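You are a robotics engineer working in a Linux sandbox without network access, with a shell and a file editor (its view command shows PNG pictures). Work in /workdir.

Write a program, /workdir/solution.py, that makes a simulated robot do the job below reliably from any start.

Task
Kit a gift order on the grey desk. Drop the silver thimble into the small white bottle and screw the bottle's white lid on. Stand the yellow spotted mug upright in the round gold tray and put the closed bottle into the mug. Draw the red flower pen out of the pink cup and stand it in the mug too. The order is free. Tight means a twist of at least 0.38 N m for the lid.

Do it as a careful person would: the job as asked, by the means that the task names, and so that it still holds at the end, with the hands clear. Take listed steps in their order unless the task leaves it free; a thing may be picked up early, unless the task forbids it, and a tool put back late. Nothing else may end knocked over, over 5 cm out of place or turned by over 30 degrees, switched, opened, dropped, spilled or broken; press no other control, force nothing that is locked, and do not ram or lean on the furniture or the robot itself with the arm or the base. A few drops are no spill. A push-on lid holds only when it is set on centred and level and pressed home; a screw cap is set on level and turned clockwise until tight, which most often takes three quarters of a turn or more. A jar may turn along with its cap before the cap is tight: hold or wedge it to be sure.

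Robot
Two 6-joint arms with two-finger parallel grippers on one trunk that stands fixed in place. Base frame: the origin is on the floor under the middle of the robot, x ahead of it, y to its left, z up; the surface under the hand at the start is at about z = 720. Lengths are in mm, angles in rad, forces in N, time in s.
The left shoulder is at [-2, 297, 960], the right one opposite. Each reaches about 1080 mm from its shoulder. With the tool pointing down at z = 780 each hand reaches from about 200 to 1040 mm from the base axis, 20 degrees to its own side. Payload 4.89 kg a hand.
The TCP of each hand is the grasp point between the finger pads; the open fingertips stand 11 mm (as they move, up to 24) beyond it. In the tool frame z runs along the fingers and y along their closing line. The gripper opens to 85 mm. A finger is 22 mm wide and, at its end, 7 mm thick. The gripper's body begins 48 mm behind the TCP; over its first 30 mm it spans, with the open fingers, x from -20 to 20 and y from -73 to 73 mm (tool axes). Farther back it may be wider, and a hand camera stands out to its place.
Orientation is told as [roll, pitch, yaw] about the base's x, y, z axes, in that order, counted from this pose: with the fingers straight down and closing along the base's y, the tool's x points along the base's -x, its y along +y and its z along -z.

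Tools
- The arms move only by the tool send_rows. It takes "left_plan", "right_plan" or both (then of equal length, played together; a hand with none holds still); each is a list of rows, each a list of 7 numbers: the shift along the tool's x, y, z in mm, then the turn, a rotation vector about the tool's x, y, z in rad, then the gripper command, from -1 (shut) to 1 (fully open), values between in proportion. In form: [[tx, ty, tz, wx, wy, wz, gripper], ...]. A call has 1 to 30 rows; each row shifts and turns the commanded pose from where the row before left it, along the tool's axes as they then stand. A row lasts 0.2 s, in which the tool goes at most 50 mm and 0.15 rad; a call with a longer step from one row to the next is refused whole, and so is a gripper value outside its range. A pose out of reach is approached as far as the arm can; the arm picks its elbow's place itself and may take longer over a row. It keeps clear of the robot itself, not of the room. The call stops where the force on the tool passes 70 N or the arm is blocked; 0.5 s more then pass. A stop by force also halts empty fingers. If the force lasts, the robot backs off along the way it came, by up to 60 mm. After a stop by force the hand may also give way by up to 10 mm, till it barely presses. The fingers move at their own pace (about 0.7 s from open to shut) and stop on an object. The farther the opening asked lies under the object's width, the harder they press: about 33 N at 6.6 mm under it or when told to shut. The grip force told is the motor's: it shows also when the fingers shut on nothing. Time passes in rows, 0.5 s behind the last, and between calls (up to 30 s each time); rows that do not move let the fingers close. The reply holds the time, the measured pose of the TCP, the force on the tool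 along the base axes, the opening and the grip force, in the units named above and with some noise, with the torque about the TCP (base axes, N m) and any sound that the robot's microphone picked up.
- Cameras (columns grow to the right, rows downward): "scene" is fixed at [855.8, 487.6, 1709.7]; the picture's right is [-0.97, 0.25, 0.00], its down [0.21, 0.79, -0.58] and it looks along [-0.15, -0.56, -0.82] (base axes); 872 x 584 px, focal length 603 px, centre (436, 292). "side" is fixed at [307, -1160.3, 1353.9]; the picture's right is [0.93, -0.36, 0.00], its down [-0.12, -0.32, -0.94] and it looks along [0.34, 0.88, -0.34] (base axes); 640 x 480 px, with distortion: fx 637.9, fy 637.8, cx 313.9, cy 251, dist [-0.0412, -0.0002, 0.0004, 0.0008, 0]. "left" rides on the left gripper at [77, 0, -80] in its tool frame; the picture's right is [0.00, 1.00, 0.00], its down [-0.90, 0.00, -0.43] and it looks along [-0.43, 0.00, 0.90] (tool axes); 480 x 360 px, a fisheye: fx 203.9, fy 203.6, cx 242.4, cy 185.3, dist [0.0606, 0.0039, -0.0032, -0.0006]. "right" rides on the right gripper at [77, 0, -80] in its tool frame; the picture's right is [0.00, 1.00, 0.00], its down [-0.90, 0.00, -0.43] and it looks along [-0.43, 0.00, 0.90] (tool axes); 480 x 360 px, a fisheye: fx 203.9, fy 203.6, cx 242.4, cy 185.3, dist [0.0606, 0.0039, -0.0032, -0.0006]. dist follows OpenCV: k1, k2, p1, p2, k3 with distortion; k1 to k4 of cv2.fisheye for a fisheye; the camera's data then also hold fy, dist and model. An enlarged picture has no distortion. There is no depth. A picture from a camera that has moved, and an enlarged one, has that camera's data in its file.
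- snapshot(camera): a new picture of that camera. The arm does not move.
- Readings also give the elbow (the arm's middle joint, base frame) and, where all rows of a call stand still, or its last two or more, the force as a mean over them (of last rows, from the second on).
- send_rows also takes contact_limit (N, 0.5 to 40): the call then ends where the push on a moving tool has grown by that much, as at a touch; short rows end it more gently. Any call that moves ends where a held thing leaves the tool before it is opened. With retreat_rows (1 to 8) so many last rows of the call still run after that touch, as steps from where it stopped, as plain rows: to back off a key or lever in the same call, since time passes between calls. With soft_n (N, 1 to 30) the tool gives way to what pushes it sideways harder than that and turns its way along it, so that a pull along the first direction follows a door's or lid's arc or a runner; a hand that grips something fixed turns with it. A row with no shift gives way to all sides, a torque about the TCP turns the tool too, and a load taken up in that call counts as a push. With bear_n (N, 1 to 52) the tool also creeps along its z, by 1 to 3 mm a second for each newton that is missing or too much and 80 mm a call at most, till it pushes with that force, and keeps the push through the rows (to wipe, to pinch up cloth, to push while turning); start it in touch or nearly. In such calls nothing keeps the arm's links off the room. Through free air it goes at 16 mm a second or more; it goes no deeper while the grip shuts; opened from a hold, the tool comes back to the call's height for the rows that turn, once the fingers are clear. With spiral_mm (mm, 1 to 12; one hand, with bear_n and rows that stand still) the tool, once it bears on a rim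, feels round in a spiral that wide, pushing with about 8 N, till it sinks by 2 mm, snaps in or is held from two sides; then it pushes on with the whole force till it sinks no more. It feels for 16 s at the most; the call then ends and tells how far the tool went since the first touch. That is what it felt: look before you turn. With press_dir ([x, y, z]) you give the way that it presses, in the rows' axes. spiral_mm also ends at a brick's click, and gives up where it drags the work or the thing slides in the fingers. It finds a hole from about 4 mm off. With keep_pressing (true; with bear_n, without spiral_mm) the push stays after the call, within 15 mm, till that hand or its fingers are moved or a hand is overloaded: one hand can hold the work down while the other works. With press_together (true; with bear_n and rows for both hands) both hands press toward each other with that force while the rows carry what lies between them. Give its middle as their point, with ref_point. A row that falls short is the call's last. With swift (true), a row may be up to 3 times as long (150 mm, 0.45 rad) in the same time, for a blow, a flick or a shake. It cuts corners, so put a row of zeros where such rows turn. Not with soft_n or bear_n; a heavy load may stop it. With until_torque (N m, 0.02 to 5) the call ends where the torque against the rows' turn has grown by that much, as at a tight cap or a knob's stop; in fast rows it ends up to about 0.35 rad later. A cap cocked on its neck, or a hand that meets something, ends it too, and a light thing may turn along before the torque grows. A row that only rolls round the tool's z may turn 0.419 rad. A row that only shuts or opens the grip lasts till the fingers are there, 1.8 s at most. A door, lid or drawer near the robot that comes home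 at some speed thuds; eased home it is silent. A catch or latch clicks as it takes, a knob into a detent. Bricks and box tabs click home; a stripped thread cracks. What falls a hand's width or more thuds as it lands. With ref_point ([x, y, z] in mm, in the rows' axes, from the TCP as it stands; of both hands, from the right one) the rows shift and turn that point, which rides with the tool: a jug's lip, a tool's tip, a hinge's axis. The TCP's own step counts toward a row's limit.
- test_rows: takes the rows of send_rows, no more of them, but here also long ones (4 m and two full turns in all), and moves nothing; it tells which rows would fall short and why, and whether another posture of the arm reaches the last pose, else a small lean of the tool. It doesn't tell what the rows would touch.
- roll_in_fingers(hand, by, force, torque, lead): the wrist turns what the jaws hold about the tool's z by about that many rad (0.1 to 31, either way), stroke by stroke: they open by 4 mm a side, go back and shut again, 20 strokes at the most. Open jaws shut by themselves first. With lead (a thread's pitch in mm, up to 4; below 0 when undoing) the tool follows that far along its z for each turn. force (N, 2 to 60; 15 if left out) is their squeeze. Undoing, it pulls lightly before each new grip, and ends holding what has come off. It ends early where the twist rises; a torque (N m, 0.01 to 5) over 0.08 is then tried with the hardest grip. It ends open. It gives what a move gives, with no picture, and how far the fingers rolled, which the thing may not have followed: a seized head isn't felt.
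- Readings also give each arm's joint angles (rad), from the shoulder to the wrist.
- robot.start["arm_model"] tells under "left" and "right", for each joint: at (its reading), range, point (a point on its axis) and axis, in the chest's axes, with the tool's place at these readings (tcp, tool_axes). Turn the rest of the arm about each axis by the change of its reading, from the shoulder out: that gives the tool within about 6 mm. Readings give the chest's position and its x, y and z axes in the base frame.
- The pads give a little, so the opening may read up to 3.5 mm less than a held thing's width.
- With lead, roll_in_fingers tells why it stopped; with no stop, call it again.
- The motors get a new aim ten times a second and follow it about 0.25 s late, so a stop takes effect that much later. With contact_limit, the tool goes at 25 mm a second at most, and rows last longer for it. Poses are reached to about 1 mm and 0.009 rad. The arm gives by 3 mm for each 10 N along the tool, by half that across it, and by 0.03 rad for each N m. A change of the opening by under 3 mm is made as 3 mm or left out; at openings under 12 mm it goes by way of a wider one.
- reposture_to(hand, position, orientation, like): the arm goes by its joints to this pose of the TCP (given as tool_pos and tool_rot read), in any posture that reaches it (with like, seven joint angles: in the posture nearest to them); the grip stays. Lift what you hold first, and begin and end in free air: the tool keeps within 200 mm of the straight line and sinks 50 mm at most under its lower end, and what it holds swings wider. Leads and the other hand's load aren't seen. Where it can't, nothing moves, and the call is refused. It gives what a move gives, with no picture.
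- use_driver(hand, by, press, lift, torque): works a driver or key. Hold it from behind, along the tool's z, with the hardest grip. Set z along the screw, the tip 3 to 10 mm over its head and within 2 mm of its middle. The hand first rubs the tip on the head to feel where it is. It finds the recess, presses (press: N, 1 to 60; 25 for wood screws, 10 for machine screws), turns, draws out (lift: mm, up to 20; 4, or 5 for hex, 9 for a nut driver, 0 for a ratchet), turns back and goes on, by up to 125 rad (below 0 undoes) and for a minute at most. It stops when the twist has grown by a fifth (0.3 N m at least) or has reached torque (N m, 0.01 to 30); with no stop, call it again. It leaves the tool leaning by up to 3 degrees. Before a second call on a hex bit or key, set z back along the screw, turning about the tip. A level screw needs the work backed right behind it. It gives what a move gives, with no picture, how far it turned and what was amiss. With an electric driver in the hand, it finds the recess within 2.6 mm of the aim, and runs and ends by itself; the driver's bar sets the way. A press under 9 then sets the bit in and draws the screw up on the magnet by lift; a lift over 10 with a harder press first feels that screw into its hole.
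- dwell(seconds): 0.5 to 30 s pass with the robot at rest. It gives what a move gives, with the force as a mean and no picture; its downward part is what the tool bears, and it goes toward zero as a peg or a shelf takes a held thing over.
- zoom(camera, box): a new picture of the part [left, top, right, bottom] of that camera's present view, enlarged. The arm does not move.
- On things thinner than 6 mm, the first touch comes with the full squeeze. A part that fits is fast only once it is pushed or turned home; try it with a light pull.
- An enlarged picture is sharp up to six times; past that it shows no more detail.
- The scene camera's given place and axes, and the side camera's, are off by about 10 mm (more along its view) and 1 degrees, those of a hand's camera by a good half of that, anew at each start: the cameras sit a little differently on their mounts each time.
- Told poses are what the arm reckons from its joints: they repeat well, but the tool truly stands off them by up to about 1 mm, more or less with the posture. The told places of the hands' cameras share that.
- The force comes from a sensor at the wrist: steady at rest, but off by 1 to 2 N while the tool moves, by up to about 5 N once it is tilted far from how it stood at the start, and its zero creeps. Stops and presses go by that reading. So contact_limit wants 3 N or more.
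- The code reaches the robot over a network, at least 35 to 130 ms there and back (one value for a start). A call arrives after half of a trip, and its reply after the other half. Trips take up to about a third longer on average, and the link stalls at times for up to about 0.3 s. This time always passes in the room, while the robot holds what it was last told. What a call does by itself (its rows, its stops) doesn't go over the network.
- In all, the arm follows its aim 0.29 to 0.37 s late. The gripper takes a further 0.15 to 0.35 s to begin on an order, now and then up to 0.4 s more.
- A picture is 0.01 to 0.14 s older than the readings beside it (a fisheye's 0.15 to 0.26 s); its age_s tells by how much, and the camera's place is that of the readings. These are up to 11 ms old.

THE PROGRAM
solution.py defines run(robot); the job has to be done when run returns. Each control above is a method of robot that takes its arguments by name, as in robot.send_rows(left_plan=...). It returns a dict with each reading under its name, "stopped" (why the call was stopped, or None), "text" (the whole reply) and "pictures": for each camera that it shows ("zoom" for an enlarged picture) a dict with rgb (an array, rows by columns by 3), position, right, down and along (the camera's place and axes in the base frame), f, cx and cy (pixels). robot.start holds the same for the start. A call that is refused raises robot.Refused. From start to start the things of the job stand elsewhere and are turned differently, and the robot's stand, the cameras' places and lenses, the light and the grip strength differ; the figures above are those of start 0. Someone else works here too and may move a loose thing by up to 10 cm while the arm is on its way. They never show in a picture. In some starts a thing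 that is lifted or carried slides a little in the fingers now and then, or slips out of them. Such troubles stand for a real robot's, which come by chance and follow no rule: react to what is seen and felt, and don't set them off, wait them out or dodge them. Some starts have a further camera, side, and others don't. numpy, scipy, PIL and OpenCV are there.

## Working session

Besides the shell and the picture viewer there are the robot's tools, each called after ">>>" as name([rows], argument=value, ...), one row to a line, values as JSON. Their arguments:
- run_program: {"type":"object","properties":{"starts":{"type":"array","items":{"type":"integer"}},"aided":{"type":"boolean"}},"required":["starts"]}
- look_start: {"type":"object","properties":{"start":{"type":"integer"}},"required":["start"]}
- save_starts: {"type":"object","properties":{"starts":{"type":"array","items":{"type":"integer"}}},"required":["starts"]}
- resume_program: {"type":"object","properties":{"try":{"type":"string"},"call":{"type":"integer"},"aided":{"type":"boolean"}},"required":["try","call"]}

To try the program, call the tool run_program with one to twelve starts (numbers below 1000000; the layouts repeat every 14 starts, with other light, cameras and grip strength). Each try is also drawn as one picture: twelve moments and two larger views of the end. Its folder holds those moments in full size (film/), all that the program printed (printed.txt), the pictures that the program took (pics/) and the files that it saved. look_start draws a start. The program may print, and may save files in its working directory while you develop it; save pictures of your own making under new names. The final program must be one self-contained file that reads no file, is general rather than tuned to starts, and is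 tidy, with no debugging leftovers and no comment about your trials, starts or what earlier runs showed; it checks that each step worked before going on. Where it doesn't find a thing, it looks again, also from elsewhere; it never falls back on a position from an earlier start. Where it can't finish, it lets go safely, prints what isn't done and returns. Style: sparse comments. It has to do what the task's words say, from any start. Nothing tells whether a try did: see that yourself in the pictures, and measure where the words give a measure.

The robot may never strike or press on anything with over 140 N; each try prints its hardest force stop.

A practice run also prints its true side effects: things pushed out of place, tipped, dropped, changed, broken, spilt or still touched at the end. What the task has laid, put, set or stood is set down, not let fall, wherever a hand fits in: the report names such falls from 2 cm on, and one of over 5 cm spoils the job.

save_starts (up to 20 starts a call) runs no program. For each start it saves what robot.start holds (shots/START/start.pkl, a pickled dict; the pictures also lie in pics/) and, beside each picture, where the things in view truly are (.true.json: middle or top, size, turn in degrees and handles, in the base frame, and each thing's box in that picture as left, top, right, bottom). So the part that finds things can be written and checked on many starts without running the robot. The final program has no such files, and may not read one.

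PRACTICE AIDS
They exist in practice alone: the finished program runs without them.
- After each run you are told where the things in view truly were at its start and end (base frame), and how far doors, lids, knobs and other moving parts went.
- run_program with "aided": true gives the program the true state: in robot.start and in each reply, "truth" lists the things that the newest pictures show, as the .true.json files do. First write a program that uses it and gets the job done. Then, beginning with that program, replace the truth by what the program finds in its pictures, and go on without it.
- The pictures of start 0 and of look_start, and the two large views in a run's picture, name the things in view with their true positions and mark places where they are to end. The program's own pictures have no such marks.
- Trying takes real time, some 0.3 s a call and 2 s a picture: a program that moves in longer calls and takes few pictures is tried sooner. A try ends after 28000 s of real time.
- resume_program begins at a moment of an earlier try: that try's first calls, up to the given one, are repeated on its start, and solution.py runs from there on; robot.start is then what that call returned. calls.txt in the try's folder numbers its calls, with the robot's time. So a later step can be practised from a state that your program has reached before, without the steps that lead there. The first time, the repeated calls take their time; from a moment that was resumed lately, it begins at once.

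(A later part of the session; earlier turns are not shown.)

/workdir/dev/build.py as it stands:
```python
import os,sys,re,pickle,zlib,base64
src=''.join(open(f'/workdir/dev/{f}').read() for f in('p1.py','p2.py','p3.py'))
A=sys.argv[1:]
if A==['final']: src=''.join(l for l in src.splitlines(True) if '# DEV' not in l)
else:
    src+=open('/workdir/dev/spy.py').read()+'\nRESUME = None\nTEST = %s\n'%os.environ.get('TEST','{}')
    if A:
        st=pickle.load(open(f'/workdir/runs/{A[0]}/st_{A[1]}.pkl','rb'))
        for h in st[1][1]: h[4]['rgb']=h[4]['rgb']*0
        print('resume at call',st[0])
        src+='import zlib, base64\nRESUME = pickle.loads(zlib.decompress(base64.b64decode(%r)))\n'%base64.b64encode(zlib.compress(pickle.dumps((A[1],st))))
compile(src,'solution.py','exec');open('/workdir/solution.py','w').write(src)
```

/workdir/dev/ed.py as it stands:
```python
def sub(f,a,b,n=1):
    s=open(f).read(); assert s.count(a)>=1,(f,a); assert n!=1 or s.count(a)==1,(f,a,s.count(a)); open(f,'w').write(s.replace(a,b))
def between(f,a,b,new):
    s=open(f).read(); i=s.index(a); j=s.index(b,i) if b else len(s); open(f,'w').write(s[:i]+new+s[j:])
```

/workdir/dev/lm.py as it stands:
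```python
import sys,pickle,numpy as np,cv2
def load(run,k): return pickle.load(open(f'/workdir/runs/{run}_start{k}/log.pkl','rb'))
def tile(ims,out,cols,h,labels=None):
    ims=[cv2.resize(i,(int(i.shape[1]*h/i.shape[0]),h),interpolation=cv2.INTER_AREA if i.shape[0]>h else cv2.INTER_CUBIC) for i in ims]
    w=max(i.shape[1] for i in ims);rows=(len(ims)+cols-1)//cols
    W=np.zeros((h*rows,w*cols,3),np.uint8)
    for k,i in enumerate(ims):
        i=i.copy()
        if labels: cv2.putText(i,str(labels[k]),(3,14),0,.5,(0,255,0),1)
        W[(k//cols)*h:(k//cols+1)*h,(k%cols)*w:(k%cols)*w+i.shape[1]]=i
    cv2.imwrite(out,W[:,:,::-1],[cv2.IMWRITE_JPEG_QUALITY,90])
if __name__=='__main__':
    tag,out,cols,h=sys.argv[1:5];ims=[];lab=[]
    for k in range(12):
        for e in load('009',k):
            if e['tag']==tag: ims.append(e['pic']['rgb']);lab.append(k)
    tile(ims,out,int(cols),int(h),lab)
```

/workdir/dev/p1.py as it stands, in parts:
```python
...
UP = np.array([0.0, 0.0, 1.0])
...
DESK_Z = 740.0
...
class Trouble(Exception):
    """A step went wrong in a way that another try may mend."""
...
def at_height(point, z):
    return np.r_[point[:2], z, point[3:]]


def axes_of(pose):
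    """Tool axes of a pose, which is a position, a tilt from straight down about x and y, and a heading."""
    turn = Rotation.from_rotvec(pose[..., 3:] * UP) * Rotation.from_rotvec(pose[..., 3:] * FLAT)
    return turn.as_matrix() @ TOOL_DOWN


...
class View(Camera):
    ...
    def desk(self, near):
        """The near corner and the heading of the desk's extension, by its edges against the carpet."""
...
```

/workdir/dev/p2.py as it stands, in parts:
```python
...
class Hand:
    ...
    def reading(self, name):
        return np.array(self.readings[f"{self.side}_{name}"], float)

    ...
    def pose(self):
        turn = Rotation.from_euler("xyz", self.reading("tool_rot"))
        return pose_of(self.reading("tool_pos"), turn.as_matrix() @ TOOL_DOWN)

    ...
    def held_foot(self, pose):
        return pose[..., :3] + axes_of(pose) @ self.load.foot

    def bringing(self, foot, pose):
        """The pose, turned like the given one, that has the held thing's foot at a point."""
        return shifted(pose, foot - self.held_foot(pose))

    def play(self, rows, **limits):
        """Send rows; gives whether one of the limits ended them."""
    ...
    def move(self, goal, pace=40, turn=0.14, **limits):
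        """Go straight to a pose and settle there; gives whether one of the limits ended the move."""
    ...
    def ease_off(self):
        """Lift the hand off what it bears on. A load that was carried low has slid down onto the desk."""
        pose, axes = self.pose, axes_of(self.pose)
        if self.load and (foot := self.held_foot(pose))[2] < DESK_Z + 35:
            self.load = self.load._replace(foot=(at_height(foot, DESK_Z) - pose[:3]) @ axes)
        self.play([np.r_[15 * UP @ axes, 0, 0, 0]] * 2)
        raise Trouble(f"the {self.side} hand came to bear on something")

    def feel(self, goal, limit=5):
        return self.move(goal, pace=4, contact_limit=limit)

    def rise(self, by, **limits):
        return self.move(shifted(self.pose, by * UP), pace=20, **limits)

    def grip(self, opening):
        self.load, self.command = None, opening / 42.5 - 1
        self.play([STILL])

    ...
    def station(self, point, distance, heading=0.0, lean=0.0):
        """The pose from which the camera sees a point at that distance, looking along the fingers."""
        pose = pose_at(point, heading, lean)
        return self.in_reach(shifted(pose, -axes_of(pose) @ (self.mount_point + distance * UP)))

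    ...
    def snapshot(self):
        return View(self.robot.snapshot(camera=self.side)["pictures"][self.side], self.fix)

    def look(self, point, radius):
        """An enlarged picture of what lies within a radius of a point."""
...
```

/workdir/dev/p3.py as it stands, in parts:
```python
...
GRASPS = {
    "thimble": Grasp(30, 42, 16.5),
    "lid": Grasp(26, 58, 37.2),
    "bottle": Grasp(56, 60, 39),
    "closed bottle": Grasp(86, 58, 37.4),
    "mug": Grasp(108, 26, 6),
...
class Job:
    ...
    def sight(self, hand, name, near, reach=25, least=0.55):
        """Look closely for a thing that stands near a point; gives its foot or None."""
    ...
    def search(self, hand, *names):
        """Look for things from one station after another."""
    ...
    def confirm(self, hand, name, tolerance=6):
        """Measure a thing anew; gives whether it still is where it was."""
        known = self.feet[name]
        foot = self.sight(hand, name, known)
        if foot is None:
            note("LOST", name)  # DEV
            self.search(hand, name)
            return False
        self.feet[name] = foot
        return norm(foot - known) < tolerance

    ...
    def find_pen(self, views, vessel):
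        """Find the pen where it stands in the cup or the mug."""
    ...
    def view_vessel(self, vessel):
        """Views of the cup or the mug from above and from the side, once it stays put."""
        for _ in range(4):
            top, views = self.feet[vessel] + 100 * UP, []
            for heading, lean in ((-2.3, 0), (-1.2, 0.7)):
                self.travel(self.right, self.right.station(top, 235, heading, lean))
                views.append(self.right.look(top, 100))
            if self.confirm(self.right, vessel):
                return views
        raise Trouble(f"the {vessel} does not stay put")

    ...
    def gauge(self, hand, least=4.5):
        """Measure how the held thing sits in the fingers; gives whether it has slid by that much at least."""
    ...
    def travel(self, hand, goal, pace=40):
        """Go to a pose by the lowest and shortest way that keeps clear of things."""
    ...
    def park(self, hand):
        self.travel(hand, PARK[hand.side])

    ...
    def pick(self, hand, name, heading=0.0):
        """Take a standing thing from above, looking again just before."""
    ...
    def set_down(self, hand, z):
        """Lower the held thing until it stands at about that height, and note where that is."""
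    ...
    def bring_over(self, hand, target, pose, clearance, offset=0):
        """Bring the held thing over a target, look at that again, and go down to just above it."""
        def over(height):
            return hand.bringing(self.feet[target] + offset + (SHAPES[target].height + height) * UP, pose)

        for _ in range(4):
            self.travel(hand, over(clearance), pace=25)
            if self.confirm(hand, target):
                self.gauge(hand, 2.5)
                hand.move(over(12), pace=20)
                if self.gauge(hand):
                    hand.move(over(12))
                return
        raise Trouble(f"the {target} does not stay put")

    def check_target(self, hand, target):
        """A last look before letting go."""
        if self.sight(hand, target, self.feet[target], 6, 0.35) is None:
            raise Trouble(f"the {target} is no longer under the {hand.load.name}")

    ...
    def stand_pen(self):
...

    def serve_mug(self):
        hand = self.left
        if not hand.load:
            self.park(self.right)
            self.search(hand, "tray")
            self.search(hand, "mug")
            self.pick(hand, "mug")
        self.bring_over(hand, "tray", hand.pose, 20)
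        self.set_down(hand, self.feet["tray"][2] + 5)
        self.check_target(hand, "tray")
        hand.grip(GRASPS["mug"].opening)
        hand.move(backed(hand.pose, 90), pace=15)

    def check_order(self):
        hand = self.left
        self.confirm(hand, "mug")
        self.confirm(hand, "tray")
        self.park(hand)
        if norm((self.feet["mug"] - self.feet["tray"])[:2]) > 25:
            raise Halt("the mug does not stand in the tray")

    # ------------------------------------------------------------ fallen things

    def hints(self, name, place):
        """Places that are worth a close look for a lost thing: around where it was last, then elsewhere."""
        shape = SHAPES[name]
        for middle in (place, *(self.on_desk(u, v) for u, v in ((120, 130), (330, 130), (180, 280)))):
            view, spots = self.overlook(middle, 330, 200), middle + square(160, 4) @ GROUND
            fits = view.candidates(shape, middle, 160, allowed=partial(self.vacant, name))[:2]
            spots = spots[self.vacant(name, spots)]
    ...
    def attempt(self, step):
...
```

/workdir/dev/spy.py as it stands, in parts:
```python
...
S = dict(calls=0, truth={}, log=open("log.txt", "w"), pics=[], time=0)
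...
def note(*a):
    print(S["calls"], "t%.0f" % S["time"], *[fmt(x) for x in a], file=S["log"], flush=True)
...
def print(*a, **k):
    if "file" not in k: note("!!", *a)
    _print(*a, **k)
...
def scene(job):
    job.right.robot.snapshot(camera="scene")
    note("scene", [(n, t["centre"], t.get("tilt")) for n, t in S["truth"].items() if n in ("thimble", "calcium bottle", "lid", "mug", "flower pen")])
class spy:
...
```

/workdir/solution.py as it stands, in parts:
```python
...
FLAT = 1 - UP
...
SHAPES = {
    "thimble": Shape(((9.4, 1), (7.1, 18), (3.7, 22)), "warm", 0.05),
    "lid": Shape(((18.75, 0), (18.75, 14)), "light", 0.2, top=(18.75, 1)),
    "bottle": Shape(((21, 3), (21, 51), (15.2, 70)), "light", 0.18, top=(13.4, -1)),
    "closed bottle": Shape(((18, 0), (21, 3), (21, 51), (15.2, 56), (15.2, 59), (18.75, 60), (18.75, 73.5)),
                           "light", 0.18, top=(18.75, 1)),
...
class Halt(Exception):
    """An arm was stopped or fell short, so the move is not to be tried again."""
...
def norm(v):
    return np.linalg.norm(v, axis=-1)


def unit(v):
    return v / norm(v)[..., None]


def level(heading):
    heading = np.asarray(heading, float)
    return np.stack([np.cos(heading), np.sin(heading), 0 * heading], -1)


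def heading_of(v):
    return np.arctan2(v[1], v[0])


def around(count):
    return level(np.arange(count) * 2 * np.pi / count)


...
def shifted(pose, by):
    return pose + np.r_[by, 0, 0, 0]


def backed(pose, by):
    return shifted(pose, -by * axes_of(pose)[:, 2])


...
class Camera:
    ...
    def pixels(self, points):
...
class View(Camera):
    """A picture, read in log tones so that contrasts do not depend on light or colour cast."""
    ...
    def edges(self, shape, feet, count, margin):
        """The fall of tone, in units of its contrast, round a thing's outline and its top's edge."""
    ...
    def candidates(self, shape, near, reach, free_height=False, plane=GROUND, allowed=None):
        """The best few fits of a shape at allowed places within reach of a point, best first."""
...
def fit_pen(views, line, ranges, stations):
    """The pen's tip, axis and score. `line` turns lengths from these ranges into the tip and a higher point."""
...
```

```bash
cd /workdir/dev; python3 - <<'E'
import lm, json, numpy as np
from PIL import Image
def show(run, ns, out):
    ims=[np.array(Image.open(f'../runs/{run}/pics/{n}_zoom.png').convert('RGB')) for n in ns]
    for n in ns: print(run, n, json.load(open(f'../runs/{run}/pics/{n}_zoom.json'))['position'])
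    lm.tile(ims,out,5,240,[str(n) for n in ns])
show('053_start59',[390,396,409,413,414,420,431,434,437,438],'/tmp/a.png')
show('053_start56',[333,334,341,342,347,353,354,360,361,365],'/tmp/b.png')
E
cd ..; grep -h "slipped" runs/*/printed.txt | sort | uniq -c; ls runs | wc -l; grep -h "down mug" runs/*/log.txt | awk '{print $NF}' | tr -d ']' | sort -n | uniq -c | awk '{printf "%s:%s ", $2,$1}'
```

```text
053_start59 390 [563.3, -65.8, 1064.8]
053_start59 396 [572.5, 10.1, 947.9]
053_start59 409 [807.1, 105.9, 1065.6]
053_start59 413 [675.5, 13.2, 1064.5]
053_start59 414 [675.5, 13.2, 1064.5]
053_start59 420 [647.4, 69.6, 947.6]
053_start59 431 [815.2, 184.3, 923.3]
053_start59 434 [813.5, 182.0, 888.1]
053_start59 437 [774.8, 199.8, 967.4]
053_start59 438 [774.8, 199.8, 967.4]
053_start56 333 [912.1, -258.0, 892.2]
053_start56 334 [912.1, -258.0, 892.2]
053_start56 341 [825.5, -418.7, 1064.9]
053_start56 342 [825.5, -418.8, 1064.9]
053_start56 347 [925.8, -417.5, 1074.8]
053_start56 353 [871.2, -277.2, 1019.4]
053_start56 354 [871.2, -277.2, 1019.4]
053_start56 360 [911.4, -257.7, 892.8]
053_start56 361 [911.4, -257.7, 892.8]
053_start56 365 [825.9, -418.6, 1064.8]
      1 TEST FAILED the closed bottle slipped out of the right hand
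     11 Trouble: the closed bottle slipped out of the right hand.
      7 Trouble: the lid slipped out of the right hand.
      6 Trouble: the mug slipped out of the left hand.
      3 Trouble: the pen slipped out of the right hand.
     13 Trouble: the thimble slipped out of the right hand.
      1 drop_thimble: the thimble slipped out of the right hand
130
-2.9:1 -1.2:5 -1.1:2 -1.0:6 -0.9:5 -0.8:4 -0.7:5 -0.6:5 -0.5:3 -0.4:2 -0.3:1 -0.2:1 -0.1:4 -0.0:2 0.0:5 0.1:16 0.2:9 0.3:5 0.4:4 0.5:3 0.7:2 1.0:1 1.1:1 1.3:1 1.4:1 1.5:1 1.6:5 1.7:1 1.9:1 2.0:1 2.1:1 2.2:2 3.1:1 3.7:1 10.8:1 11.0:2 
```

View /tmp/a.png

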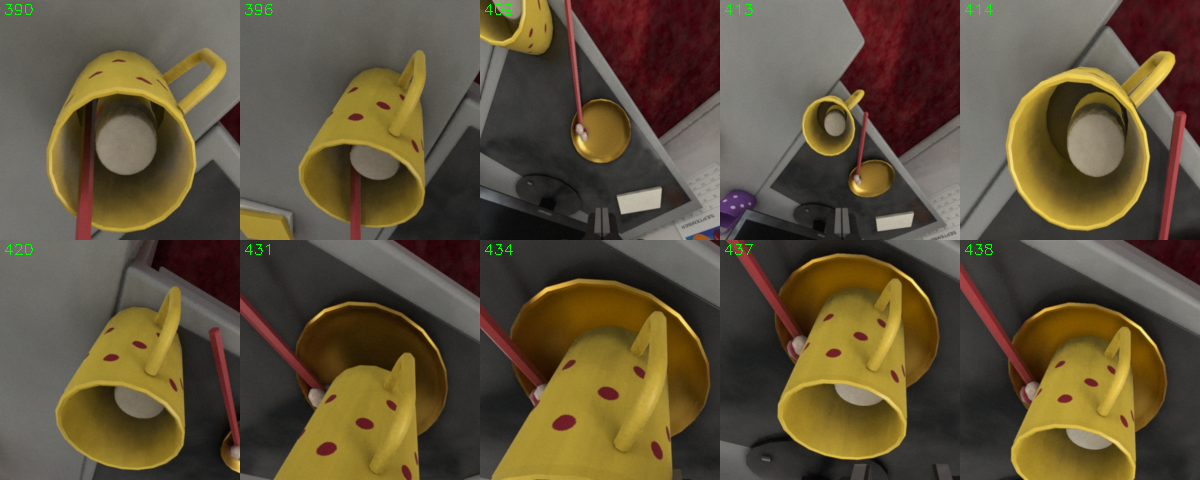

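View /tmp/b.png

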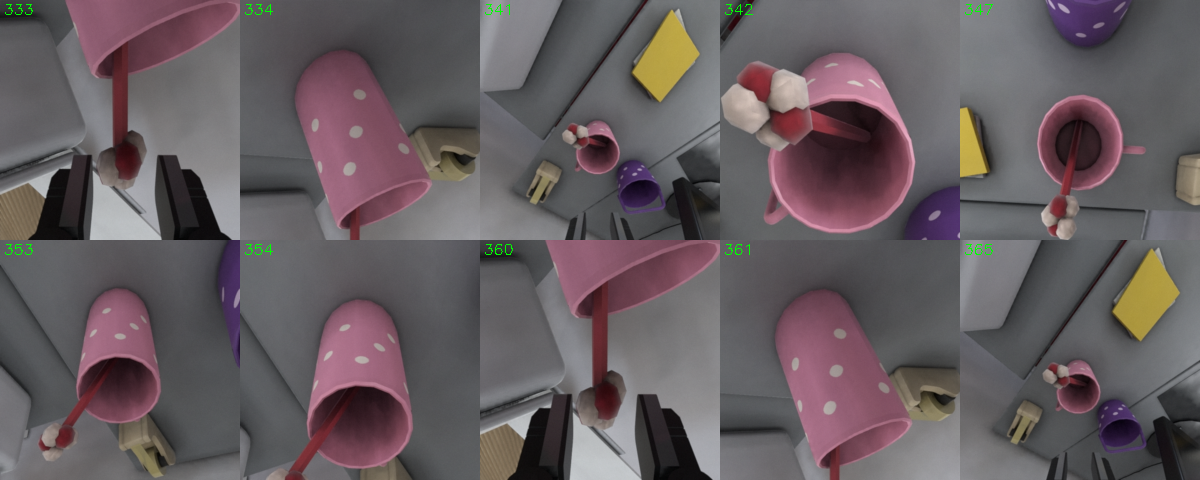

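```bash
cd /workdir/dev; grep -E "down mug True .* (1[01]\.[0-9]|3\.[0-9])\]" ../runs/*/log.txt; grep -l "mug slipped" ../runs/*/printed.txt; for f in $(grep -l "mug slipped" ../runs/*/log.txt); do echo $f; grep -B3 -A3 "mug slipped" $f | cut -c1-220; done; python3 - <<'E'
import json, sys, numpy as np
sys.path.insert(0,'/workdir')
from PIL import Image
import solution as S
def view(run,n):
    d=json.load(open(f'../runs/{run}/pics/{n}_zoom.json')); d['rgb']=np.array(Image.open(f'../runs/{run}/pics/{n}_zoom.png').convert('RGB')); return S.View(d,np.zeros(6))
near=np.array([926.7,-416.7,740])
for n in (334,361,354,342):
    v=view('053_start56',n)
    for c in (0.2,0.12):
        sh=S.SHAPES['cup']._replace(contrast=c)
        print(n,c,[((f-near).round(1),round(s,2)) for f,s in v.candidates(sh,near,25)[:2]])
    h,w=v.tones['pink'].shape; print('  tone centre',v.tones['pink'][h//2,w//2],'corner',v.tones['pink'][10,10])
E
```

```text
../runs/016_start10/log.txt:223 t353 down mug True [698.0 -29.6 3.7]
../runs/022_start15/log.txt:253 t410 down mug True [699.5 -99.0 10.8]
../runs/022_start20/log.txt:278 t422 down mug True [667.5 -63.0 11.0]
../runs/023_start21/log.txt:318 t485 down mug True [666.4 -64.3 3.1]
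../runs/044_start51/log.txt:391 t590 down mug True [892.4 -24.7 11.0]
../runs/035_start31/printed.txt
../runs/047_start1072/printed.txt
../runs/053_start59/printed.txt
../runs/053_start60/printed.txt
../runs/053_start63/printed.txt
../runs/035_start31/log.txt
371 t581 room [22.3 18.5 19.1 14.69 25.03 22.70 16.79 10.03 22.29 25.86]
375 t588 take mug 5.90 27.50
376 t590 stop left stopped in row 4 (left hand): the held thing left the tool; the commanded pose is now the  [675.5 -21.9 882.0 -0.05 -0.51 -0.34] 0.00
376 t590 !! Trouble: the mug slipped out of the left hand.
377 t590    moved thimble (669.00 -57.00 756.00) (672.00 -41.00 756.00) 97
377 t590    moved calcium bottle (667.00 -56.00 779.00) (669.00 -46.00 779.00) 0
377 t590    moved mug (656.00 -49.00 795.00) (657.00 -39.00 795.00) 0
--
398 t612 room [21.8 18.5 18.8 14.70 24.74 22.70 15.18 10.04 22.28 25.96]
402 t620 take mug 6.50 27.60
404 t624 stop left stopped in row 9 (left hand): the held thing left the tool; the commanded pose is now the  [846.9 100.0 881.4 -0.05 -0.50 -0.34] 0.00
404 t624 !! Trouble: the mug slipped out of the left hand.
405 t624    moved thimble (672.00 -41.00 756.00) (776.00 41.00 758.00) 98
405 t624    moved calcium bottle (669.00 -46.00 779.00) (781.00 39.00 781.00) 0
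405 t624    moved mug (657.00 -39.00 795.00) (768.00 42.00 797.00) 0
../runs/047_start1072/log.txt
350 t555 room [28.0 20.7 31.2 16.65 23.95 25.18 34.10 12.69 19.51 29.16]
353 t561 take mug 4.80 26.80
355 t564 stop left stopped in row 5 (left hand): the held thing left the tool; the commanded pose is now the  [730.6 -12.5 889.5 -0.05 -0.50 -0.44] 0.00
355 t564 !! Trouble: the mug slipped out of the left hand.
356 t564    moved thimble (627.00 -99.00 759.00) (660.00 -69.00 759.00) 0
356 t564    moved calcium bottle (631.00 -95.00 779.00) (661.00 -66.00 779.00) 0
356 t564    moved mug (642.00 -109.00 795.00) (667.00 -88.00 795.00) 0
334 0.2 [(array([ 3.4, -4.7,  0. ]), np.float64(0.51)), (array([  8.9, -17.2,   0. ]), np.float64(0.18))]
334 0.12 [(array([ 3.3, -4.6,  0. ]), np.float64(0.57)), (array([  8.9, -17. ,   0. ]), np.float64(0.22))]
  tone centre 0.2531309 corner -0.014750481
361 0.2 [(array([ 3.3, -4.4,  0. ]), np.float64(0.49)), (array([  8.9, -15.9,   0. ]), np.float64(0.17))]
361 0.12 [(array([ 3.2, -4.3,  0. ]), np.float64(0.57)), (array([ 2.5, -2.3,  0. ]), np.float64(0.31))]
  tone centre 0.24939871 corner -0.019528866
354 0.2 [(array([ 5.5, -1.7,  0. ]), np.float64(0.86)), (array([ 5.5, -1.7,  0. ]), np.float64(0.86))]
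354 0.12 [(array([ 5.5, -1.7,  0. ]), np.float64(0.93)), (array([ 5.5, -1.7,  0. ]), np.float64(0.93))]
  tone centre 0.051146507 corner -0.04652691
342 0.2 [(array([2.4, 3.6, 0. ]), np.float64(0.9)), (array([2.4, 3.6, 0. ]), np.float64(0.9))]
342 0.12 [(array([2.3, 3.5, 0. ]), np.float64(0.9)), (array([2.4, 3.5, 0. ]), np.float64(0.9))]
  tone centre 0.32885122 corner -0.047845364
```

```bash
cd /workdir/dev; python3 - <<'E'
import glob,re,collections
import numpy as np
D=collections.defaultdict(list)
for f in sorted(glob.glob('../runs/0[34]*/log.txt')):
    step=''; k=collections.Counter()
    for l in open(f):
        m=re.search(r'STEP (\w+)',l)
        if m: step=m[1]; k.clear()
        m=re.search(r'sight (\w+) ([a-z ]+) \[.*?\] \(\(\[(.*?)\] ([\d.]+)\)',l)
        if m:
            off=np.hypot(*map(float,m[3].split()[:2])); key=(step,m[1],m[2]); k[key]+=1
            if off<8: D[key+(min(k[key],4),)].append(float(m[4]))
for key,v in D.items():
    if len(v)>8 and np.min(v)<0.8: print(key,len(v),np.sort(v)[:5],np.median(v))
E
```

```text
('stand_pen', 'left', 'mug', 3) 32 [0.47 0.58 0.58 0.61 0.61] 0.67
('serve_mug', 'left', 'mug', 1) 34 [0.42 0.44 0.46 0.5  0.5 ] 0.9
('serve_mug', 'left', 'mug', 2) 35 [0.42 0.43 0.44 0.46 0.47] 0.88
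('serve_mug', 'left', 'mug', 3) 16 [0.4  0.43 0.44 0.44 0.44] 0.5
('serve_mug', 'left', 'tray', 2) 31 [0.68 0.68 0.69 0.69 0.69] 0.71
('serve_mug', 'left', 'tray', 3) 32 [0.68 0.68 0.68 0.68 0.68] 0.69
('check_order', 'left', 'served mug', 1) 14 [0.65 0.67 0.76 0.78 0.88] 0.925
('check_order', 'left', 'tray', 1) 32 [0.68 0.71 0.72 0.72 0.72] 0.745
('stand_bottle', 'right', 'mug', 1) 31 [0.71 0.71 0.71 0.71 0.72] 0.74
('stand_pen', 'right', 'cup', 2) 31 [0.64 0.64 0.64 0.65 0.65] 0.68
('survey', 'right', 'thimble', 1) 28 [0.31 0.4  0.94 0.94 0.96] 1.0
('survey', 'right', 'mug', 1) 28 [0.35 0.36 0.39 0.9  0.92] 0.96
('survey', 'right', 'cup', 1) 28 [0.29 0.31 0.93 0.93 0.93] 0.94
('drop_thimble', 'right', 'bottle', 2) 31 [0.54 0.69 0.71 0.72 0.74] 0.76
('drop_thimble', 'right', 'bottle', 3) 30 [0.75 0.76 0.78 1.   1.  ] 1.0
('seat_lid', 'right', 'lid', 1) 30 [0.49 0.58 0.6  0.62 0.64] 1.0
('stage_mug', 'right', 'mug', 2) 30 [0.71 0.71 0.72 0.75 0.79] 0.87
('check_order', 'left', 'mug', 1) 17 [0.58 0.64 0.68 0.68 0.69] 0.83
```

```bash
cd /workdir/dev; python3 - <<'E'
import json, sys, numpy as np, cv2, lm
sys.path.insert(0,'/workdir')
from PIL import Image
import solution as S
def view(run,n):
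    d=json.load(open(f'../runs/{run}/pics/{n}_zoom.json')); d['rgb']=np.array(Image.open(f'../runs/{run}/pics/{n}_zoom.png').convert('RGB')); return S.View(d,np.zeros(6))
near=np.array([926.7,-416.7,740]); ims=[]
for n,fh in ((334,False),(334,True)):
    v=view('053_start56',n); sh=S.SHAPES['cup']
    f,s=v.candidates(sh,near,25,fh)[0]; print(f-near,s)
    radius,height=np.array(sh.rings,float).T; nm=S.around(72); off=f-v.eye
    sp=((off@nm.T)[...,None]+radius)/np.maximum(-off[2]-height,1); ring=sp.argmax(-1)[...,None]
    P=f+radius[ring]*nm+height[ring]*S.UP
    e=v.edges(sh,f,72,1.3)[0]; im=v.data['rgb'].copy()
    for (x,y),q in zip(np.array(v.pixels(P)).T,e): cv2.circle(im,(int(x),int(y)),2,(0,255,0) if q>.5 else (0,0,255),-1)
    ims.append(im)
t=np.clip(v.tones['pink']*500+100,0,255).astype(np.uint8); ims.append(np.dstack([t]*3))
lm.tile(ims,'/tmp/a.png',3,400,['fixed','free','tone'])
E
```

```text
[ 3.43679083 -4.68716793  0.        ] 0.5138888888888888
[ 3.0727772  -1.75037887  3.77552245] 0.6527777777777778
```

View /tmp/a.png

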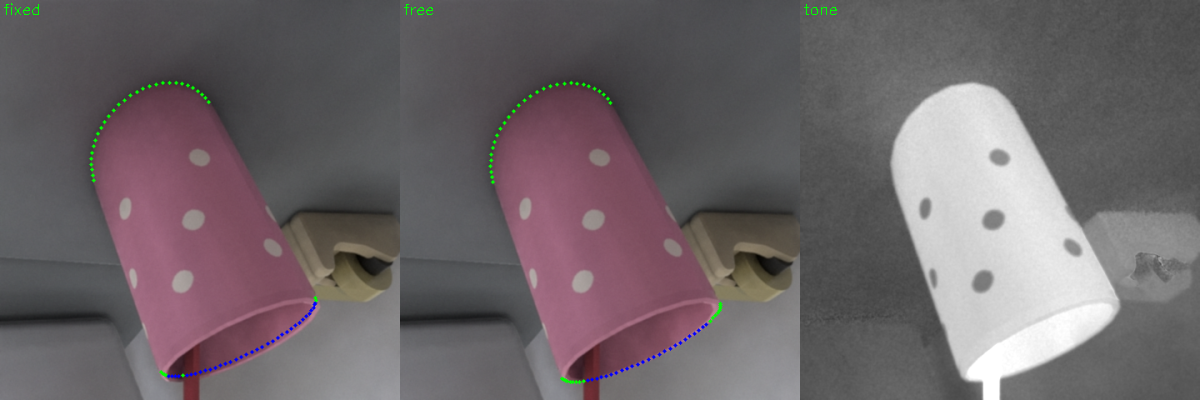

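```bash
cd /workdir/dev; grep -h "err tray" ../runs/046*/log.txt | awk '{print $(NF-1),$NF}' | sort | uniq -c; grep -h "err mug" ../runs/046*/log.txt | awk '{print $(NF-1),$NF}' | sort | uniq -c; python3 - <<'E'
import json,glob
t=json.load(open(sorted(glob.glob('../shots/1000/pics/*scene*.true.json'))[0]))
for x in (t['things'] if isinstance(t,dict) else t):
    if x['name'] in('coin dish','mug'): print(x)
E
grep -n "bring_over\|confirm(" p3.py
```

```text
     46 (742.00 761.00)
    101 (740.00 850.00)
      9 (746.00 856.00)
{'name': 'mug', 'centre': [895.0, -258.0, 795.0], 'size': [116.0, 84.0, 110.0], 'yaw': -45.0, 'tilt': 0, 'foot_top_z': [740.0, 850.0], 'box': [302, 315, 373, 391]}
{'name': 'coin dish', 'centre': [928.0, 74.0, 752.0], 'size': [140.0, 133.0, 19.0], 'yaw': -133.0, 'tilt': 0, 'foot_top_z': [742.0, 761.0], 'box': [478, 419, 570, 508]}
140:    def confirm(self, hand, name, tolerance=6):
219:            if self.confirm(self.right, vessel):
234:            if self.confirm(hand, "bottle"):
344:            if self.confirm(hand, name) and norm((plan() - pose)[3:]) < 0.1:
371:        if not self.confirm(hand, name, 15):
386:    def bring_over(self, hand, target, pose, clearance, offset=0):
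393:            if self.confirm(hand, target):
426:        self.bring_over(hand, "bottle", hand.pose, 62)
460:        self.confirm(right, "lid")
475:            if self.confirm(right, "bottle"):
484:        self.confirm(right, "bottle")
575:            self.bring_over(hand, "mug", pose, 20, offset=3 * level(heading))
583:        self.confirm(hand, "mug")
584:        self.confirm(hand, "closed bottle")
610:        if not self.confirm(hand, "cup"):
639:            if self.confirm(left, "mug", 3) and norm(error) < 0.03:
657:        self.confirm(right, "mug")
667:        self.bring_over(hand, "tray", hand.pose, 20)
675:        self.confirm(hand, "mug")
676:        self.confirm(hand, "tray")
745:        self.confirm(hand, "lid")
```

```bash
cd /workdir/dev; python3 - <<'E'
from ed import *
between("p2.py","    def ease_off(self):","    def feel(self, goal",'''    def ground_load(self):
        """Note that the load now stands on the desk, however it has slid in the fingers."""
        foot = at_height(self.held_foot(self.pose), DESK_Z)
        self.load = self.load._replace(foot=(foot - self.pose[:3]) @ axes_of(self.pose))

    def ease_off(self):
        """Lift the hand off what it bears on. A load that was carried low has slid down onto the desk."""
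        if self.load and self.held_foot(self.pose)[2] < DESK_Z + 24:
            self.ground_load()
        self.play([np.r_[15 * UP @ axes_of(self.pose), 0, 0, 0]] * 2)
        raise Trouble(f"the {self.side} hand came to bear on something")

''')
E
sed -n 72,96p p2.py; cat ed.py
```

```text
            if norm((goal - self.pose)[:3]) < 0.7 and norm((goal - self.pose)[3:]) < 0.012:
                break
        if norm((goal - self.pose)[:3]) > 4:
            raise Halt(f"the {self.side} hand does not reach {goal[:3].round()}")
        return False

    def ground_load(self):
        """Note that the load now stands on the desk, however it has slid in the fingers."""
        foot = at_height(self.held_foot(self.pose), DESK_Z)
        self.load = self.load._replace(foot=(foot - self.pose[:3]) @ axes_of(self.pose))

    def ease_off(self):
        """Lift the hand off what it bears on. A load that was carried low has slid down onto the desk."""
        if self.load and self.held_foot(self.pose)[2] < DESK_Z + 24:
            self.ground_load()
        self.play([np.r_[15 * UP @ axes_of(self.pose), 0, 0, 0]] * 2)
        raise Trouble(f"the {self.side} hand came to bear on something")

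    def feel(self, goal, limit=5):
        return self.move(goal, pace=4, contact_limit=limit)

    def rise(self, by, **limits):
        return self.move(shifted(self.pose, by * UP), pace=20, **limits)

    def grip(self, opening):
def sub(f,a,b,n=1):
    s=open(f).read(); assert s.count(a)>=1,(f,a); assert n!=1 or s.count(a)==1,(f,a,s.count(a)); open(f,'w').write(s.replace(a,b))
def between(f,a,b,new):
    s=open(f).read(); i=s.index(a); j=s.index(b,i) if b else len(s); open(f,'w').write(s[:i]+new+s[j:])
```

```bash
cd /workdir/dev; python3 - <<'E'
from ed import *
sub("p2.py","[2] < DESK_Z + 24:","[2] < DESK_Z + 35:")
sub("p3.py",'''    def confirm(self, hand, name, tolerance=6):''','''    def confirm(self, hand, name, tolerance=6, least=0.55):''')
sub("p3.py","foot = self.sight(hand, name, known)\n","foot = self.sight(hand, name, known, least=least)\n")
sub("p3.py",'''        if not self.confirm(hand, "cup"):
''','''        if not self.confirm(hand, "cup", least=0.38):  # the rim shows edge-on from here
''')
between("p3.py",'''        for _ in range(4):
            self.travel(hand, over(clearance), pace=25)''','''        raise Trouble(f"the {target} does not stay put")''','''        for height in (clearance, *[max(clearance, 20)] * 3):
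            self.travel(hand, over(height), pace=25)
            if self.confirm(hand, target):
                self.gauge(hand, 2.5)
                hand.move(over(min(height, 12)), pace=20)
                if self.gauge(hand):
                    hand.move(over(12))
                return
''')
between("p3.py","    def serve_mug(self):","    # ------------------------------------------------------------ fallen things",'''    def check_pen(self):
        """See from two places that the pen still stands in the mug."""
        hand, top, views = self.left, self.feet["mug"] + 110 * UP, []
        heading = heading_of(top - hand.base)
        for aside in (110, 0):
            self.travel(hand, shifted(hand.station(top, 235, heading, 0.45), aside * level(heading + np.pi / 2)))
            views.append(hand.look(top, 100))
        self.find_pen(views, "mug")

    def skim_to_tray(self):
        """Carry the filled mug just over the desk to the tray's side, and feel there how low it hangs."""
        hand, tray = self.left, at_height(self.feet["tray"], DESK_Z)
        away = (hand.held_foot(hand.pose) - tray) * FLAT
        if norm(away) < 145:
            return
        hand.rise(12)
        blocked = hand.feel(hand.bringing(tray + 130 * unit(away) + 12 * UP, hand.pose), 4)
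        self.set_down(hand, DESK_Z)
        if blocked or hand.held_foot(hand.pose)[2] > DESK_Z + 6:
            hand.grip(GRASPS["mug"].opening)
            raise Trouble("the mug slid in the fingers or met something")
        hand.ground_load()

    def serve_mug(self):
        hand = self.left
        if not hand.load:
            self.stand_pen()
            self.park(self.right)
            self.search(hand, "tray")
            self.search(hand, "mug")
            self.check_pen()
            self.pick(hand, "mug")
            self.skim_to_tray()
        self.bring_over(hand, "tray", hand.pose, 7)
        self.set_down(hand, self.feet["tray"][2] + 5)
        self.check_target(hand, "tray")
        hand.grip(GRASPS["mug"].opening)
        hand.move(backed(hand.pose, 90), pace=15)

    def check_order(self):
        hand = self.left
        self.stand_pen()
        self.confirm(hand, "mug")
        self.confirm(hand, "tray")
        self.check_pen()
        self.park(hand)
        self.park(self.right)
        if norm((self.feet["mug"] - self.feet["tray"])[:2]) > 25:
            raise Halt("the mug does not stand in the tray")

''')
E
python3 - <<'E'
import json, sys, numpy as np
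sys.path.insert(0,'/workdir')
from PIL import Image
import solution as S
def view(run,n):
    d=json.load(open(f'../runs/{run}/pics/{n}_zoom.json')); d['rgb']=np.array(Image.open(f'../runs/{run}/pics/{n}_zoom.png').convert('RGB')); return S.View(d,np.zeros(6))
for ns,near in (((390,396),[665,-63,740]),((414,420),[765,-5,742]),((437,438),[903,108,746])):
    vs=[view('053_start59',n) for n in ns]
    f,s=vs[0].candidates(S.SHAPES['mug']._replace(tone='light',contrast=.25) if ns[0]==437 else S.SHAPES['mug'],np.array(near,float),40)[0]
    def line(low, high, radius):
        low, high = S.level(np.squeeze(low) / 28), S.level(np.squeeze(high) / 30)
        return f + 28 * low + 5 * S.UP, f + radius * high + 110 * S.UP
    print(ns,f.round(),s,S.fit_pen(vs,line,(range(0, 176, 6), range(0, 188, 3), (29, 33)),np.linspace(50,145,20))[2])
E
python3 build.py 046_start1060 serve_mug; for s in 1012 1021 1024 1042 1044 1052 1053 1060 1073; do echo $s $(grep "down mug" ../runs/046_start$s/log.txt | awk '{print $6,$7}') $(grep "STEP serve_mug" ../runs/046_start$s/log.txt | head -1); done
```

```text
(390, 396) [660. -66. 740.] 0.9583333333333334 0.47816262
(414, 420) [735.  -6. 742.] 0.9861111111111112 0.060570035
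(437, 438) [897. 113. 746.] 0.6527777777777778 0.41124895
resume at call 283
1012 [665.6 -62.8 [802.5 43.5 343 t530 STEP serve_mug
1021 [630.7 -98.9 [791.1 -29.5 315 t476 STEP serve_mug
1024 [663.9 -64.4 [868.5 102.7 313 t487 STEP serve_mug
1042 [666.6 -64.7 [926.6 74.1 320 t519 STEP serve_mug
1044 [630.4 -97.8 [869.8 30.4 308 t500 STEP serve_mug
1052 [665.8 -64.3 [870.8 101.9 300 t507 STEP serve_mug
1053 [666.4 -62.6 [904.1 108.3 327 t501 STEP serve_mug
1060 [700.5 -29.3 [862.4 97.4 283 t457 STEP serve_mug
1073 [699.8 -99.3 [879.3 -23.4 319 t505 STEP serve_mug
```

>>> resume_program(try="046_start1060", call=283, aided=true)

```text
start 1060: the program ran to its end; ended at 551 s after 66 calls; force stops 0; side effects: none; picture: runs/054_start1060/film.png
truly, at the start (base frame, mm): thimble middle [644.0, -57.0, 751.0], turned 26.0 degrees; calcium bottle middle [661.0, -164.0, 775.0], turned 2.0 degrees; mug middle [931.0, -223.0, 795.0], turned -45.0 degrees; coin dish middle [864.0, 97.0, 752.0], turned -149.0 degrees; flower pen middle [909.0, -423.0, 830.0], turned -22.0 degrees; scanner lid middle [612.0, -601.0, 880.0], turned to -0.0 degrees (shut 0.0, open 65.0); printer ink door middle [491.0, -533.0, 813.0], turned to -0.0 degrees (shut 0.0, open 85.0); ink cartridge middle [523.0, -565.0, 804.0], turned -135.0 degrees; printer middle [583.0, -625.0, 854.0], turned -135.0 degrees; printer power key middle [409.0, -694.0, 872.0], slid to -0.0 (shut 0.0, open 2.0); printer copy key middle [434.0, -719.0, 872.0], slid to -0.0 (shut 0.0, open 2.0); printer scan key middle [459.0, -744.0, 872.0], slid to -0.0 (shut 0.0, open 2.0); memo pad middle [802.0, -307.0, 758.0], turned -33.0 degrees; lid middle [742.0, -35.0, 747.0], turned -45.0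 degrees; memo pad middle [799.0, -304.0, 746.0], turned -45.0 degrees
truly, at the end (base frame, mm): thimble middle [862.0, 105.0, 765.0], turned 25.0 degrees; calcium bottle middle [863.0, 103.0, 785.0], turned -1.0 degrees; mug middle [873.0, 87.0, 801.0], turned -48.0 degrees; coin dish middle [864.0, 97.0, 752.0], turned -149.0 degrees; flower pen middle [877.0, 76.0, 839.0], turned 45.0 degrees; printer ink door middle [491.0, -533.0, 813.0], turned to -0.0 degrees (shut 0.0, open 85.0); scanner lid middle [612.0, -601.0, 880.0], turned to -0.0 degrees (shut 0.0, open 65.0); ink cartridge middle [523.0, -565.0, 804.0], turned -135.0 degrees; printer power key middle [409.0, -694.0, 872.0], slid to -0.0 (shut 0.0, open 2.0); printer copy key middle [434.0, -719.0, 872.0], slid to -0.0 (shut 0.0, open 2.0); printer middle [583.0, -625.0, 854.0], turned -135.0 degrees; printer scan key middle [459.0, -744.0, 872.0], slid to -0.0 (shut 0.0, open 2.0)
truly, parts that move: scanner lid turns from 0 (shut) to 65 (open) degrees: -0 at the start, -0 to -0 on the way, -0 at the end; printer ink door turns from 0 (shut) to 85 (open) degrees: -0 at the start, -0 to -0 on the way, -0 at the end; printer power key slides from 0 (shut) to 2 (open) mm: -0 at the start, -0 to -0 on the way, -0 at the end; printer copy key slides from 0 (shut) to 2 (open) mm: -0 at the start, -0 to -0 on the way, -0 at the end; printer scan key slides from 0 (shut) to 2 (open) mm: -0 at the start, -0 to -0 on the way, -0 at the end; monitor power key slides from 0 (shut) to 2 (open) mm: -0 at the start, -0 to -0 on the way, -0 at the end; top desk drawer slides from 0 (shut) to 336 (open) mm: 0 at the start, 0 to 0 on the way, 0 at the end; keyboard tray slides from 0 (shut) to 250 (open) mm: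 0 at the start, 0 to 0 on the way, 0 at the end
The gift order is kitted.
```

```bash
cd /workdir/dev; grep -v " room " ../runs/054_start1060/log.txt | cut -c1-170
```

```text
283 t0 STEP serve_mug
291 t471 search tray (([863.9 95.8 742.0] 1.00) ([668.5 -31.8 742.0] 0.18)) 
292 t471 sight left tray [863.9 95.8 742.0] (([-0.3 1.1 0.0] 1.00)) 
292 t471    err tray [-0.48 -0.16] tilt 0 z (742.00 761.00)
297 t478 search mug (([698.2 -30.2 740.0] 0.88) ([790.7 65.5 740.0] 0.42) ([840.8 87.2 740.0] 0.28)) 
298 t478 sight left mug [698.2 -30.2 740.0] (([0.01 0.54 0.00] 0.81)) 
298 t478    err mug [-1.5 0.0] tilt 0 z (740.00 850.00)
298 t478 handle 314.00
305 t486 pen mug [-13.0 -24.8 5.0] [0.35 0.01 0.94] 0.55
305 t486    err pen [0.1 -0.6 -1.7] tilt 24 z (739.00 927.00)
309 t491 sight left mug [698.2 -29.7 740.0] (([0.10 0.16 0.00] 0.64) ([0.08 0.10 0.00] 0.64)) 
309 t491    err mug [-1.4 0.2] tilt 0 z (740.00 850.00)
314 t500 take mug 4.40 21.30
318 t509 stop left stopped in row 5 (left hand): the force on the tool changed by as much as was asked; the c [769.4 55.4 852.5 -0.04 -0.50 -0.38] 4.40
318 t509 down mug True [760.5 18.1 2.3]
326 t520    moved thimble (699.00 -25.00 759.00) (863.00 106.00 788.00) 1
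326 t520    moved calcium bottle (700.00 -26.00 779.00) (863.00 104.00 808.00) 1
326 t520    moved mug (711.00 -41.00 795.00) (873.00 88.00 824.00) 1
326 t520    moved flower pen (717.00 -53.00 833.00) (877.00 76.00 861.00) 24
326 t520    moved lid (700.00 -26.00 811.00) (863.00 104.00 840.00) 1
326 t520 sight left tray [863.5 96.8 742.0] (([-0.53 -0.56 0.00] 0.68)) 
326 t520    err tray [-1.0 -0.7] tilt 0 z (742.00 761.00)
329 t525 stop left stopped in row 9 (left hand): the force on the tool changed by as much as was asked; the c [871.6 133.7 856.2 -0.04 -0.49 -0.38] 4.40
329 t525 down mug True [862.2 96.2 -3.2]
330 t525    moved thimble (863.00 106.00 788.00) (862.00 104.00 765.00) 0
330 t525    moved calcium bottle (863.00 104.00 808.00) (862.00 103.00 785.00) 0
330 t525    moved mug (873.00 88.00 824.00) (872.00 87.00 801.00) 0
330 t525    moved flower pen (877.00 76.00 861.00) (877.00 75.00 839.00) 24
330 t525    moved lid (863.00 104.00 840.00) (862.00 103.00 817.00) 0
330 t525 sight left tray [863.0 96.3 742.0] (([-0.09 0.07 0.00] 0.68)) 
330 t525    err tray [-1.1 -0.6] tilt 0 z (742.00 761.00)
333 t530 STEP check_order
334 t530 sight left mug [862.2 96.2 747.0] (([-4.5 4.7 0.0] 0.56) ([11.4 -3.3 0.0] 0.18)) 
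334 t530    err mug [-4.6 2.1] tilt 0 z (746.00 856.00)
335 t530 sight left tray [863.0 96.3 742.0] (([0.38 -0.41 0.00] 0.71)) 
335 t530    err tray [-0.6 -1.1] tilt 0 z (742.00 761.00)
344 t541 pen mug [-13.8 -24.3 5.0] [0.36 -0.02 0.93] 0.59
344 t541    err pen [0.1 -1.3 -1.2] tilt 24 z (744.00 933.00)
349 t551 !! The gift order is kitted.
349 t551 END
```

```bash
cd /workdir/dev; python3 - <<'E'
from ed import *
sub("p3.py",'''        self.stand_pen()
        self.confirm(hand, "mug")
''','''        self.stand_pen()
        self.confirm(hand, "mug", least=0.4)
''')
sub("spy.py",'"lid", "mug", "flower pen")])','"lid", "mug", "flower pen", "coin dish")])')
E
cat > mugdrop.py <<'E'
import json,sys,os
code='''
h=job.left; home=job.feet["mug"].copy(); job.park(job.right)
def get():
    if not h.load:
        job.stand_pen(); job.park(job.right); job.search(h,"tray"); job.search(h,"mug"); job.check_pen(); job.pick(h,"mug")
def trial(d, hold):
    job.attempt(get)
    tray=job.feet["tray"]; way=unit((tray-home)*FLAT)
    h.rise(35); h.move(h.bringing(tray-130*way+40*UP,h.pose),25); h.feel(shifted(h.pose,-60*UP),4); h.ground_load()
    h.move(h.bringing(tray-130*way+24*UP,h.pose))
    k=round((130-d)/21.7); row=[*map(float,21.7*way@axes_of(h.pose)),0,0,0]
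    plan=[(row if i<min(k+3,6) else [0]*6)+[(-0.69 if k<=i<k+hold else -1)] for i in range(10)]
    r=h.robot.send_rows(left_plan=plan); h.readings.update(r); note("TEST DROP",d,hold,r["stopped"],h.width,h.reading("contact_force"))
    job.feet["mug"]=at_height(h.held_foot(h.pose),740)
    if h.width<3:
        h.load=None; h.move(backed(h.pose,50),15)
    h.snapshot(); scene(job)
for d in %s: trial(*d)
''' % sys.argv[2]
os.environ['TEST']=json.dumps({"exec":code})
os.system(f'python3 build.py {sys.argv[1]} serve_mug')
E
python3 mugdrop.py 046_start1060 "[(108,2),(87,2),(65,2),(43,2)]"
```

```text
resume at call 283
```

>>> resume_program(try="046_start1060", call=283, aided=true)

```text
start 1060: the program ran to its end; ended at 810 s after 312 calls; force stops 0; side effects: desk mug is still touched; picture: runs/055_start1060/film.png
truly, at the start (base frame, mm): thimble middle [644.0, -57.0, 751.0], turned 26.0 degrees; calcium bottle middle [661.0, -164.0, 775.0], turned 2.0 degrees; mug middle [931.0, -223.0, 795.0], turned -45.0 degrees; coin dish middle [864.0, 97.0, 752.0], turned -149.0 degrees; flower pen middle [909.0, -423.0, 830.0], turned -22.0 degrees; scanner lid middle [612.0, -601.0, 880.0], turned to -0.0 degrees (shut 0.0, open 65.0); printer ink door middle [491.0, -533.0, 813.0], turned to -0.0 degrees (shut 0.0, open 85.0); ink cartridge middle [523.0, -565.0, 804.0], turned -135.0 degrees; printer middle [583.0, -625.0, 854.0], turned -135.0 degrees; printer power key middle [409.0, -694.0, 872.0], slid to -0.0 (shut 0.0, open 2.0); printer copy key middle [434.0, -719.0, 872.0], slid to -0.0 (shut 0.0, open 2.0); printer scan key middle [459.0, -744.0, 872.0], slid to -0.0 (shut 0.0, open 2.0); memo pad middle [802.0, -307.0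, 758.0], turned -33.0 degrees; lid middle [742.0, -35.0, 747.0], turned -45.0 degrees; memo pad middle [799.0, -304.0, 746.0], turned -45.0 degrees
truly, at the end (base frame, mm): mug middle [667.0, -156.0, 932.0], turned -54.0 degrees; coin dish middle [864.0, 96.0, 752.0], turned -149.0 degrees; flower pen middle [685.0, -179.0, 960.0], turned 34.0 degrees; lid middle [676.0, -149.0, 948.0], turned 92.0 degrees; printer ink door middle [491.0, -533.0, 813.0], turned to -0.0 degrees (shut 0.0, open 85.0); scanner lid middle [612.0, -601.0, 880.0], turned to -0.0 degrees (shut 0.0, open 65.0); ink cartridge middle [523.0, -565.0, 804.0], turned -135.0 degrees; memo pad middle [802.0, -307.0, 758.0], turned -33.0 degrees; memo pad middle [799.0, -304.0, 746.0], turned -45.0 degrees; printer power key middle [409.0, -694.0, 872.0], slid to -0.0 (shut 0.0, open 2.0); printer copy key middle [434.0, -719.0, 872.0], slid to -0.0 (shut 0.0, open 2.0); printer middle [583.0, -625.0, 854.0], turned -135.0 degrees; printer scan key middle [459.0, -744.0, 872.0], slid to -0.0 (shut 0.0, open 2.0); pen cup middle [938.0, -428.0, 795.0], turned -45.0 degrees; small pail middle [1032.0, -311.0, 817.0], turned -75.0 degrees
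truly, parts that move: scanner lid turns from 0 (shut) to 65 (open) degrees: -0 at the start, -0 to -0 on the way, -0 at the end; printer ink door turns from 0 (shut) to 85 (open) degrees: -0 at the start, -0 to -0 on the way, -0 at the end; printer power key slides from 0 (shut) to 2 (open) mm: -0 at the start, -0 to -0 on the way, -0 at the end; printer copy key slides from 0 (shut) to 2 (open) mm: -0 at the start, -0 to -0 on the way, -0 at the end; printer scan key slides from 0 (shut) to 2 (open) mm: -0 at the start, -0 to -0 on the way, -0 at the end; monitor power key slides from 0 (shut) to 2 (open) mm: -0 at the start, -0 to -0 on the way, -0 at the end; keyboard tray slides from 0 (shut) to 250 (open) mm: 0 at the start, 0 to 0 on the way, 0 at the end
Trouble: did not find the mug.
Trouble: did not find the mug.
Trouble: did not find the mug.
Trouble: did not find the mug.
Trouble: did not find the mug.
Trouble: did not find the mug.
Trouble: did not find the mug.
TEST FAILED did not find the mug
```

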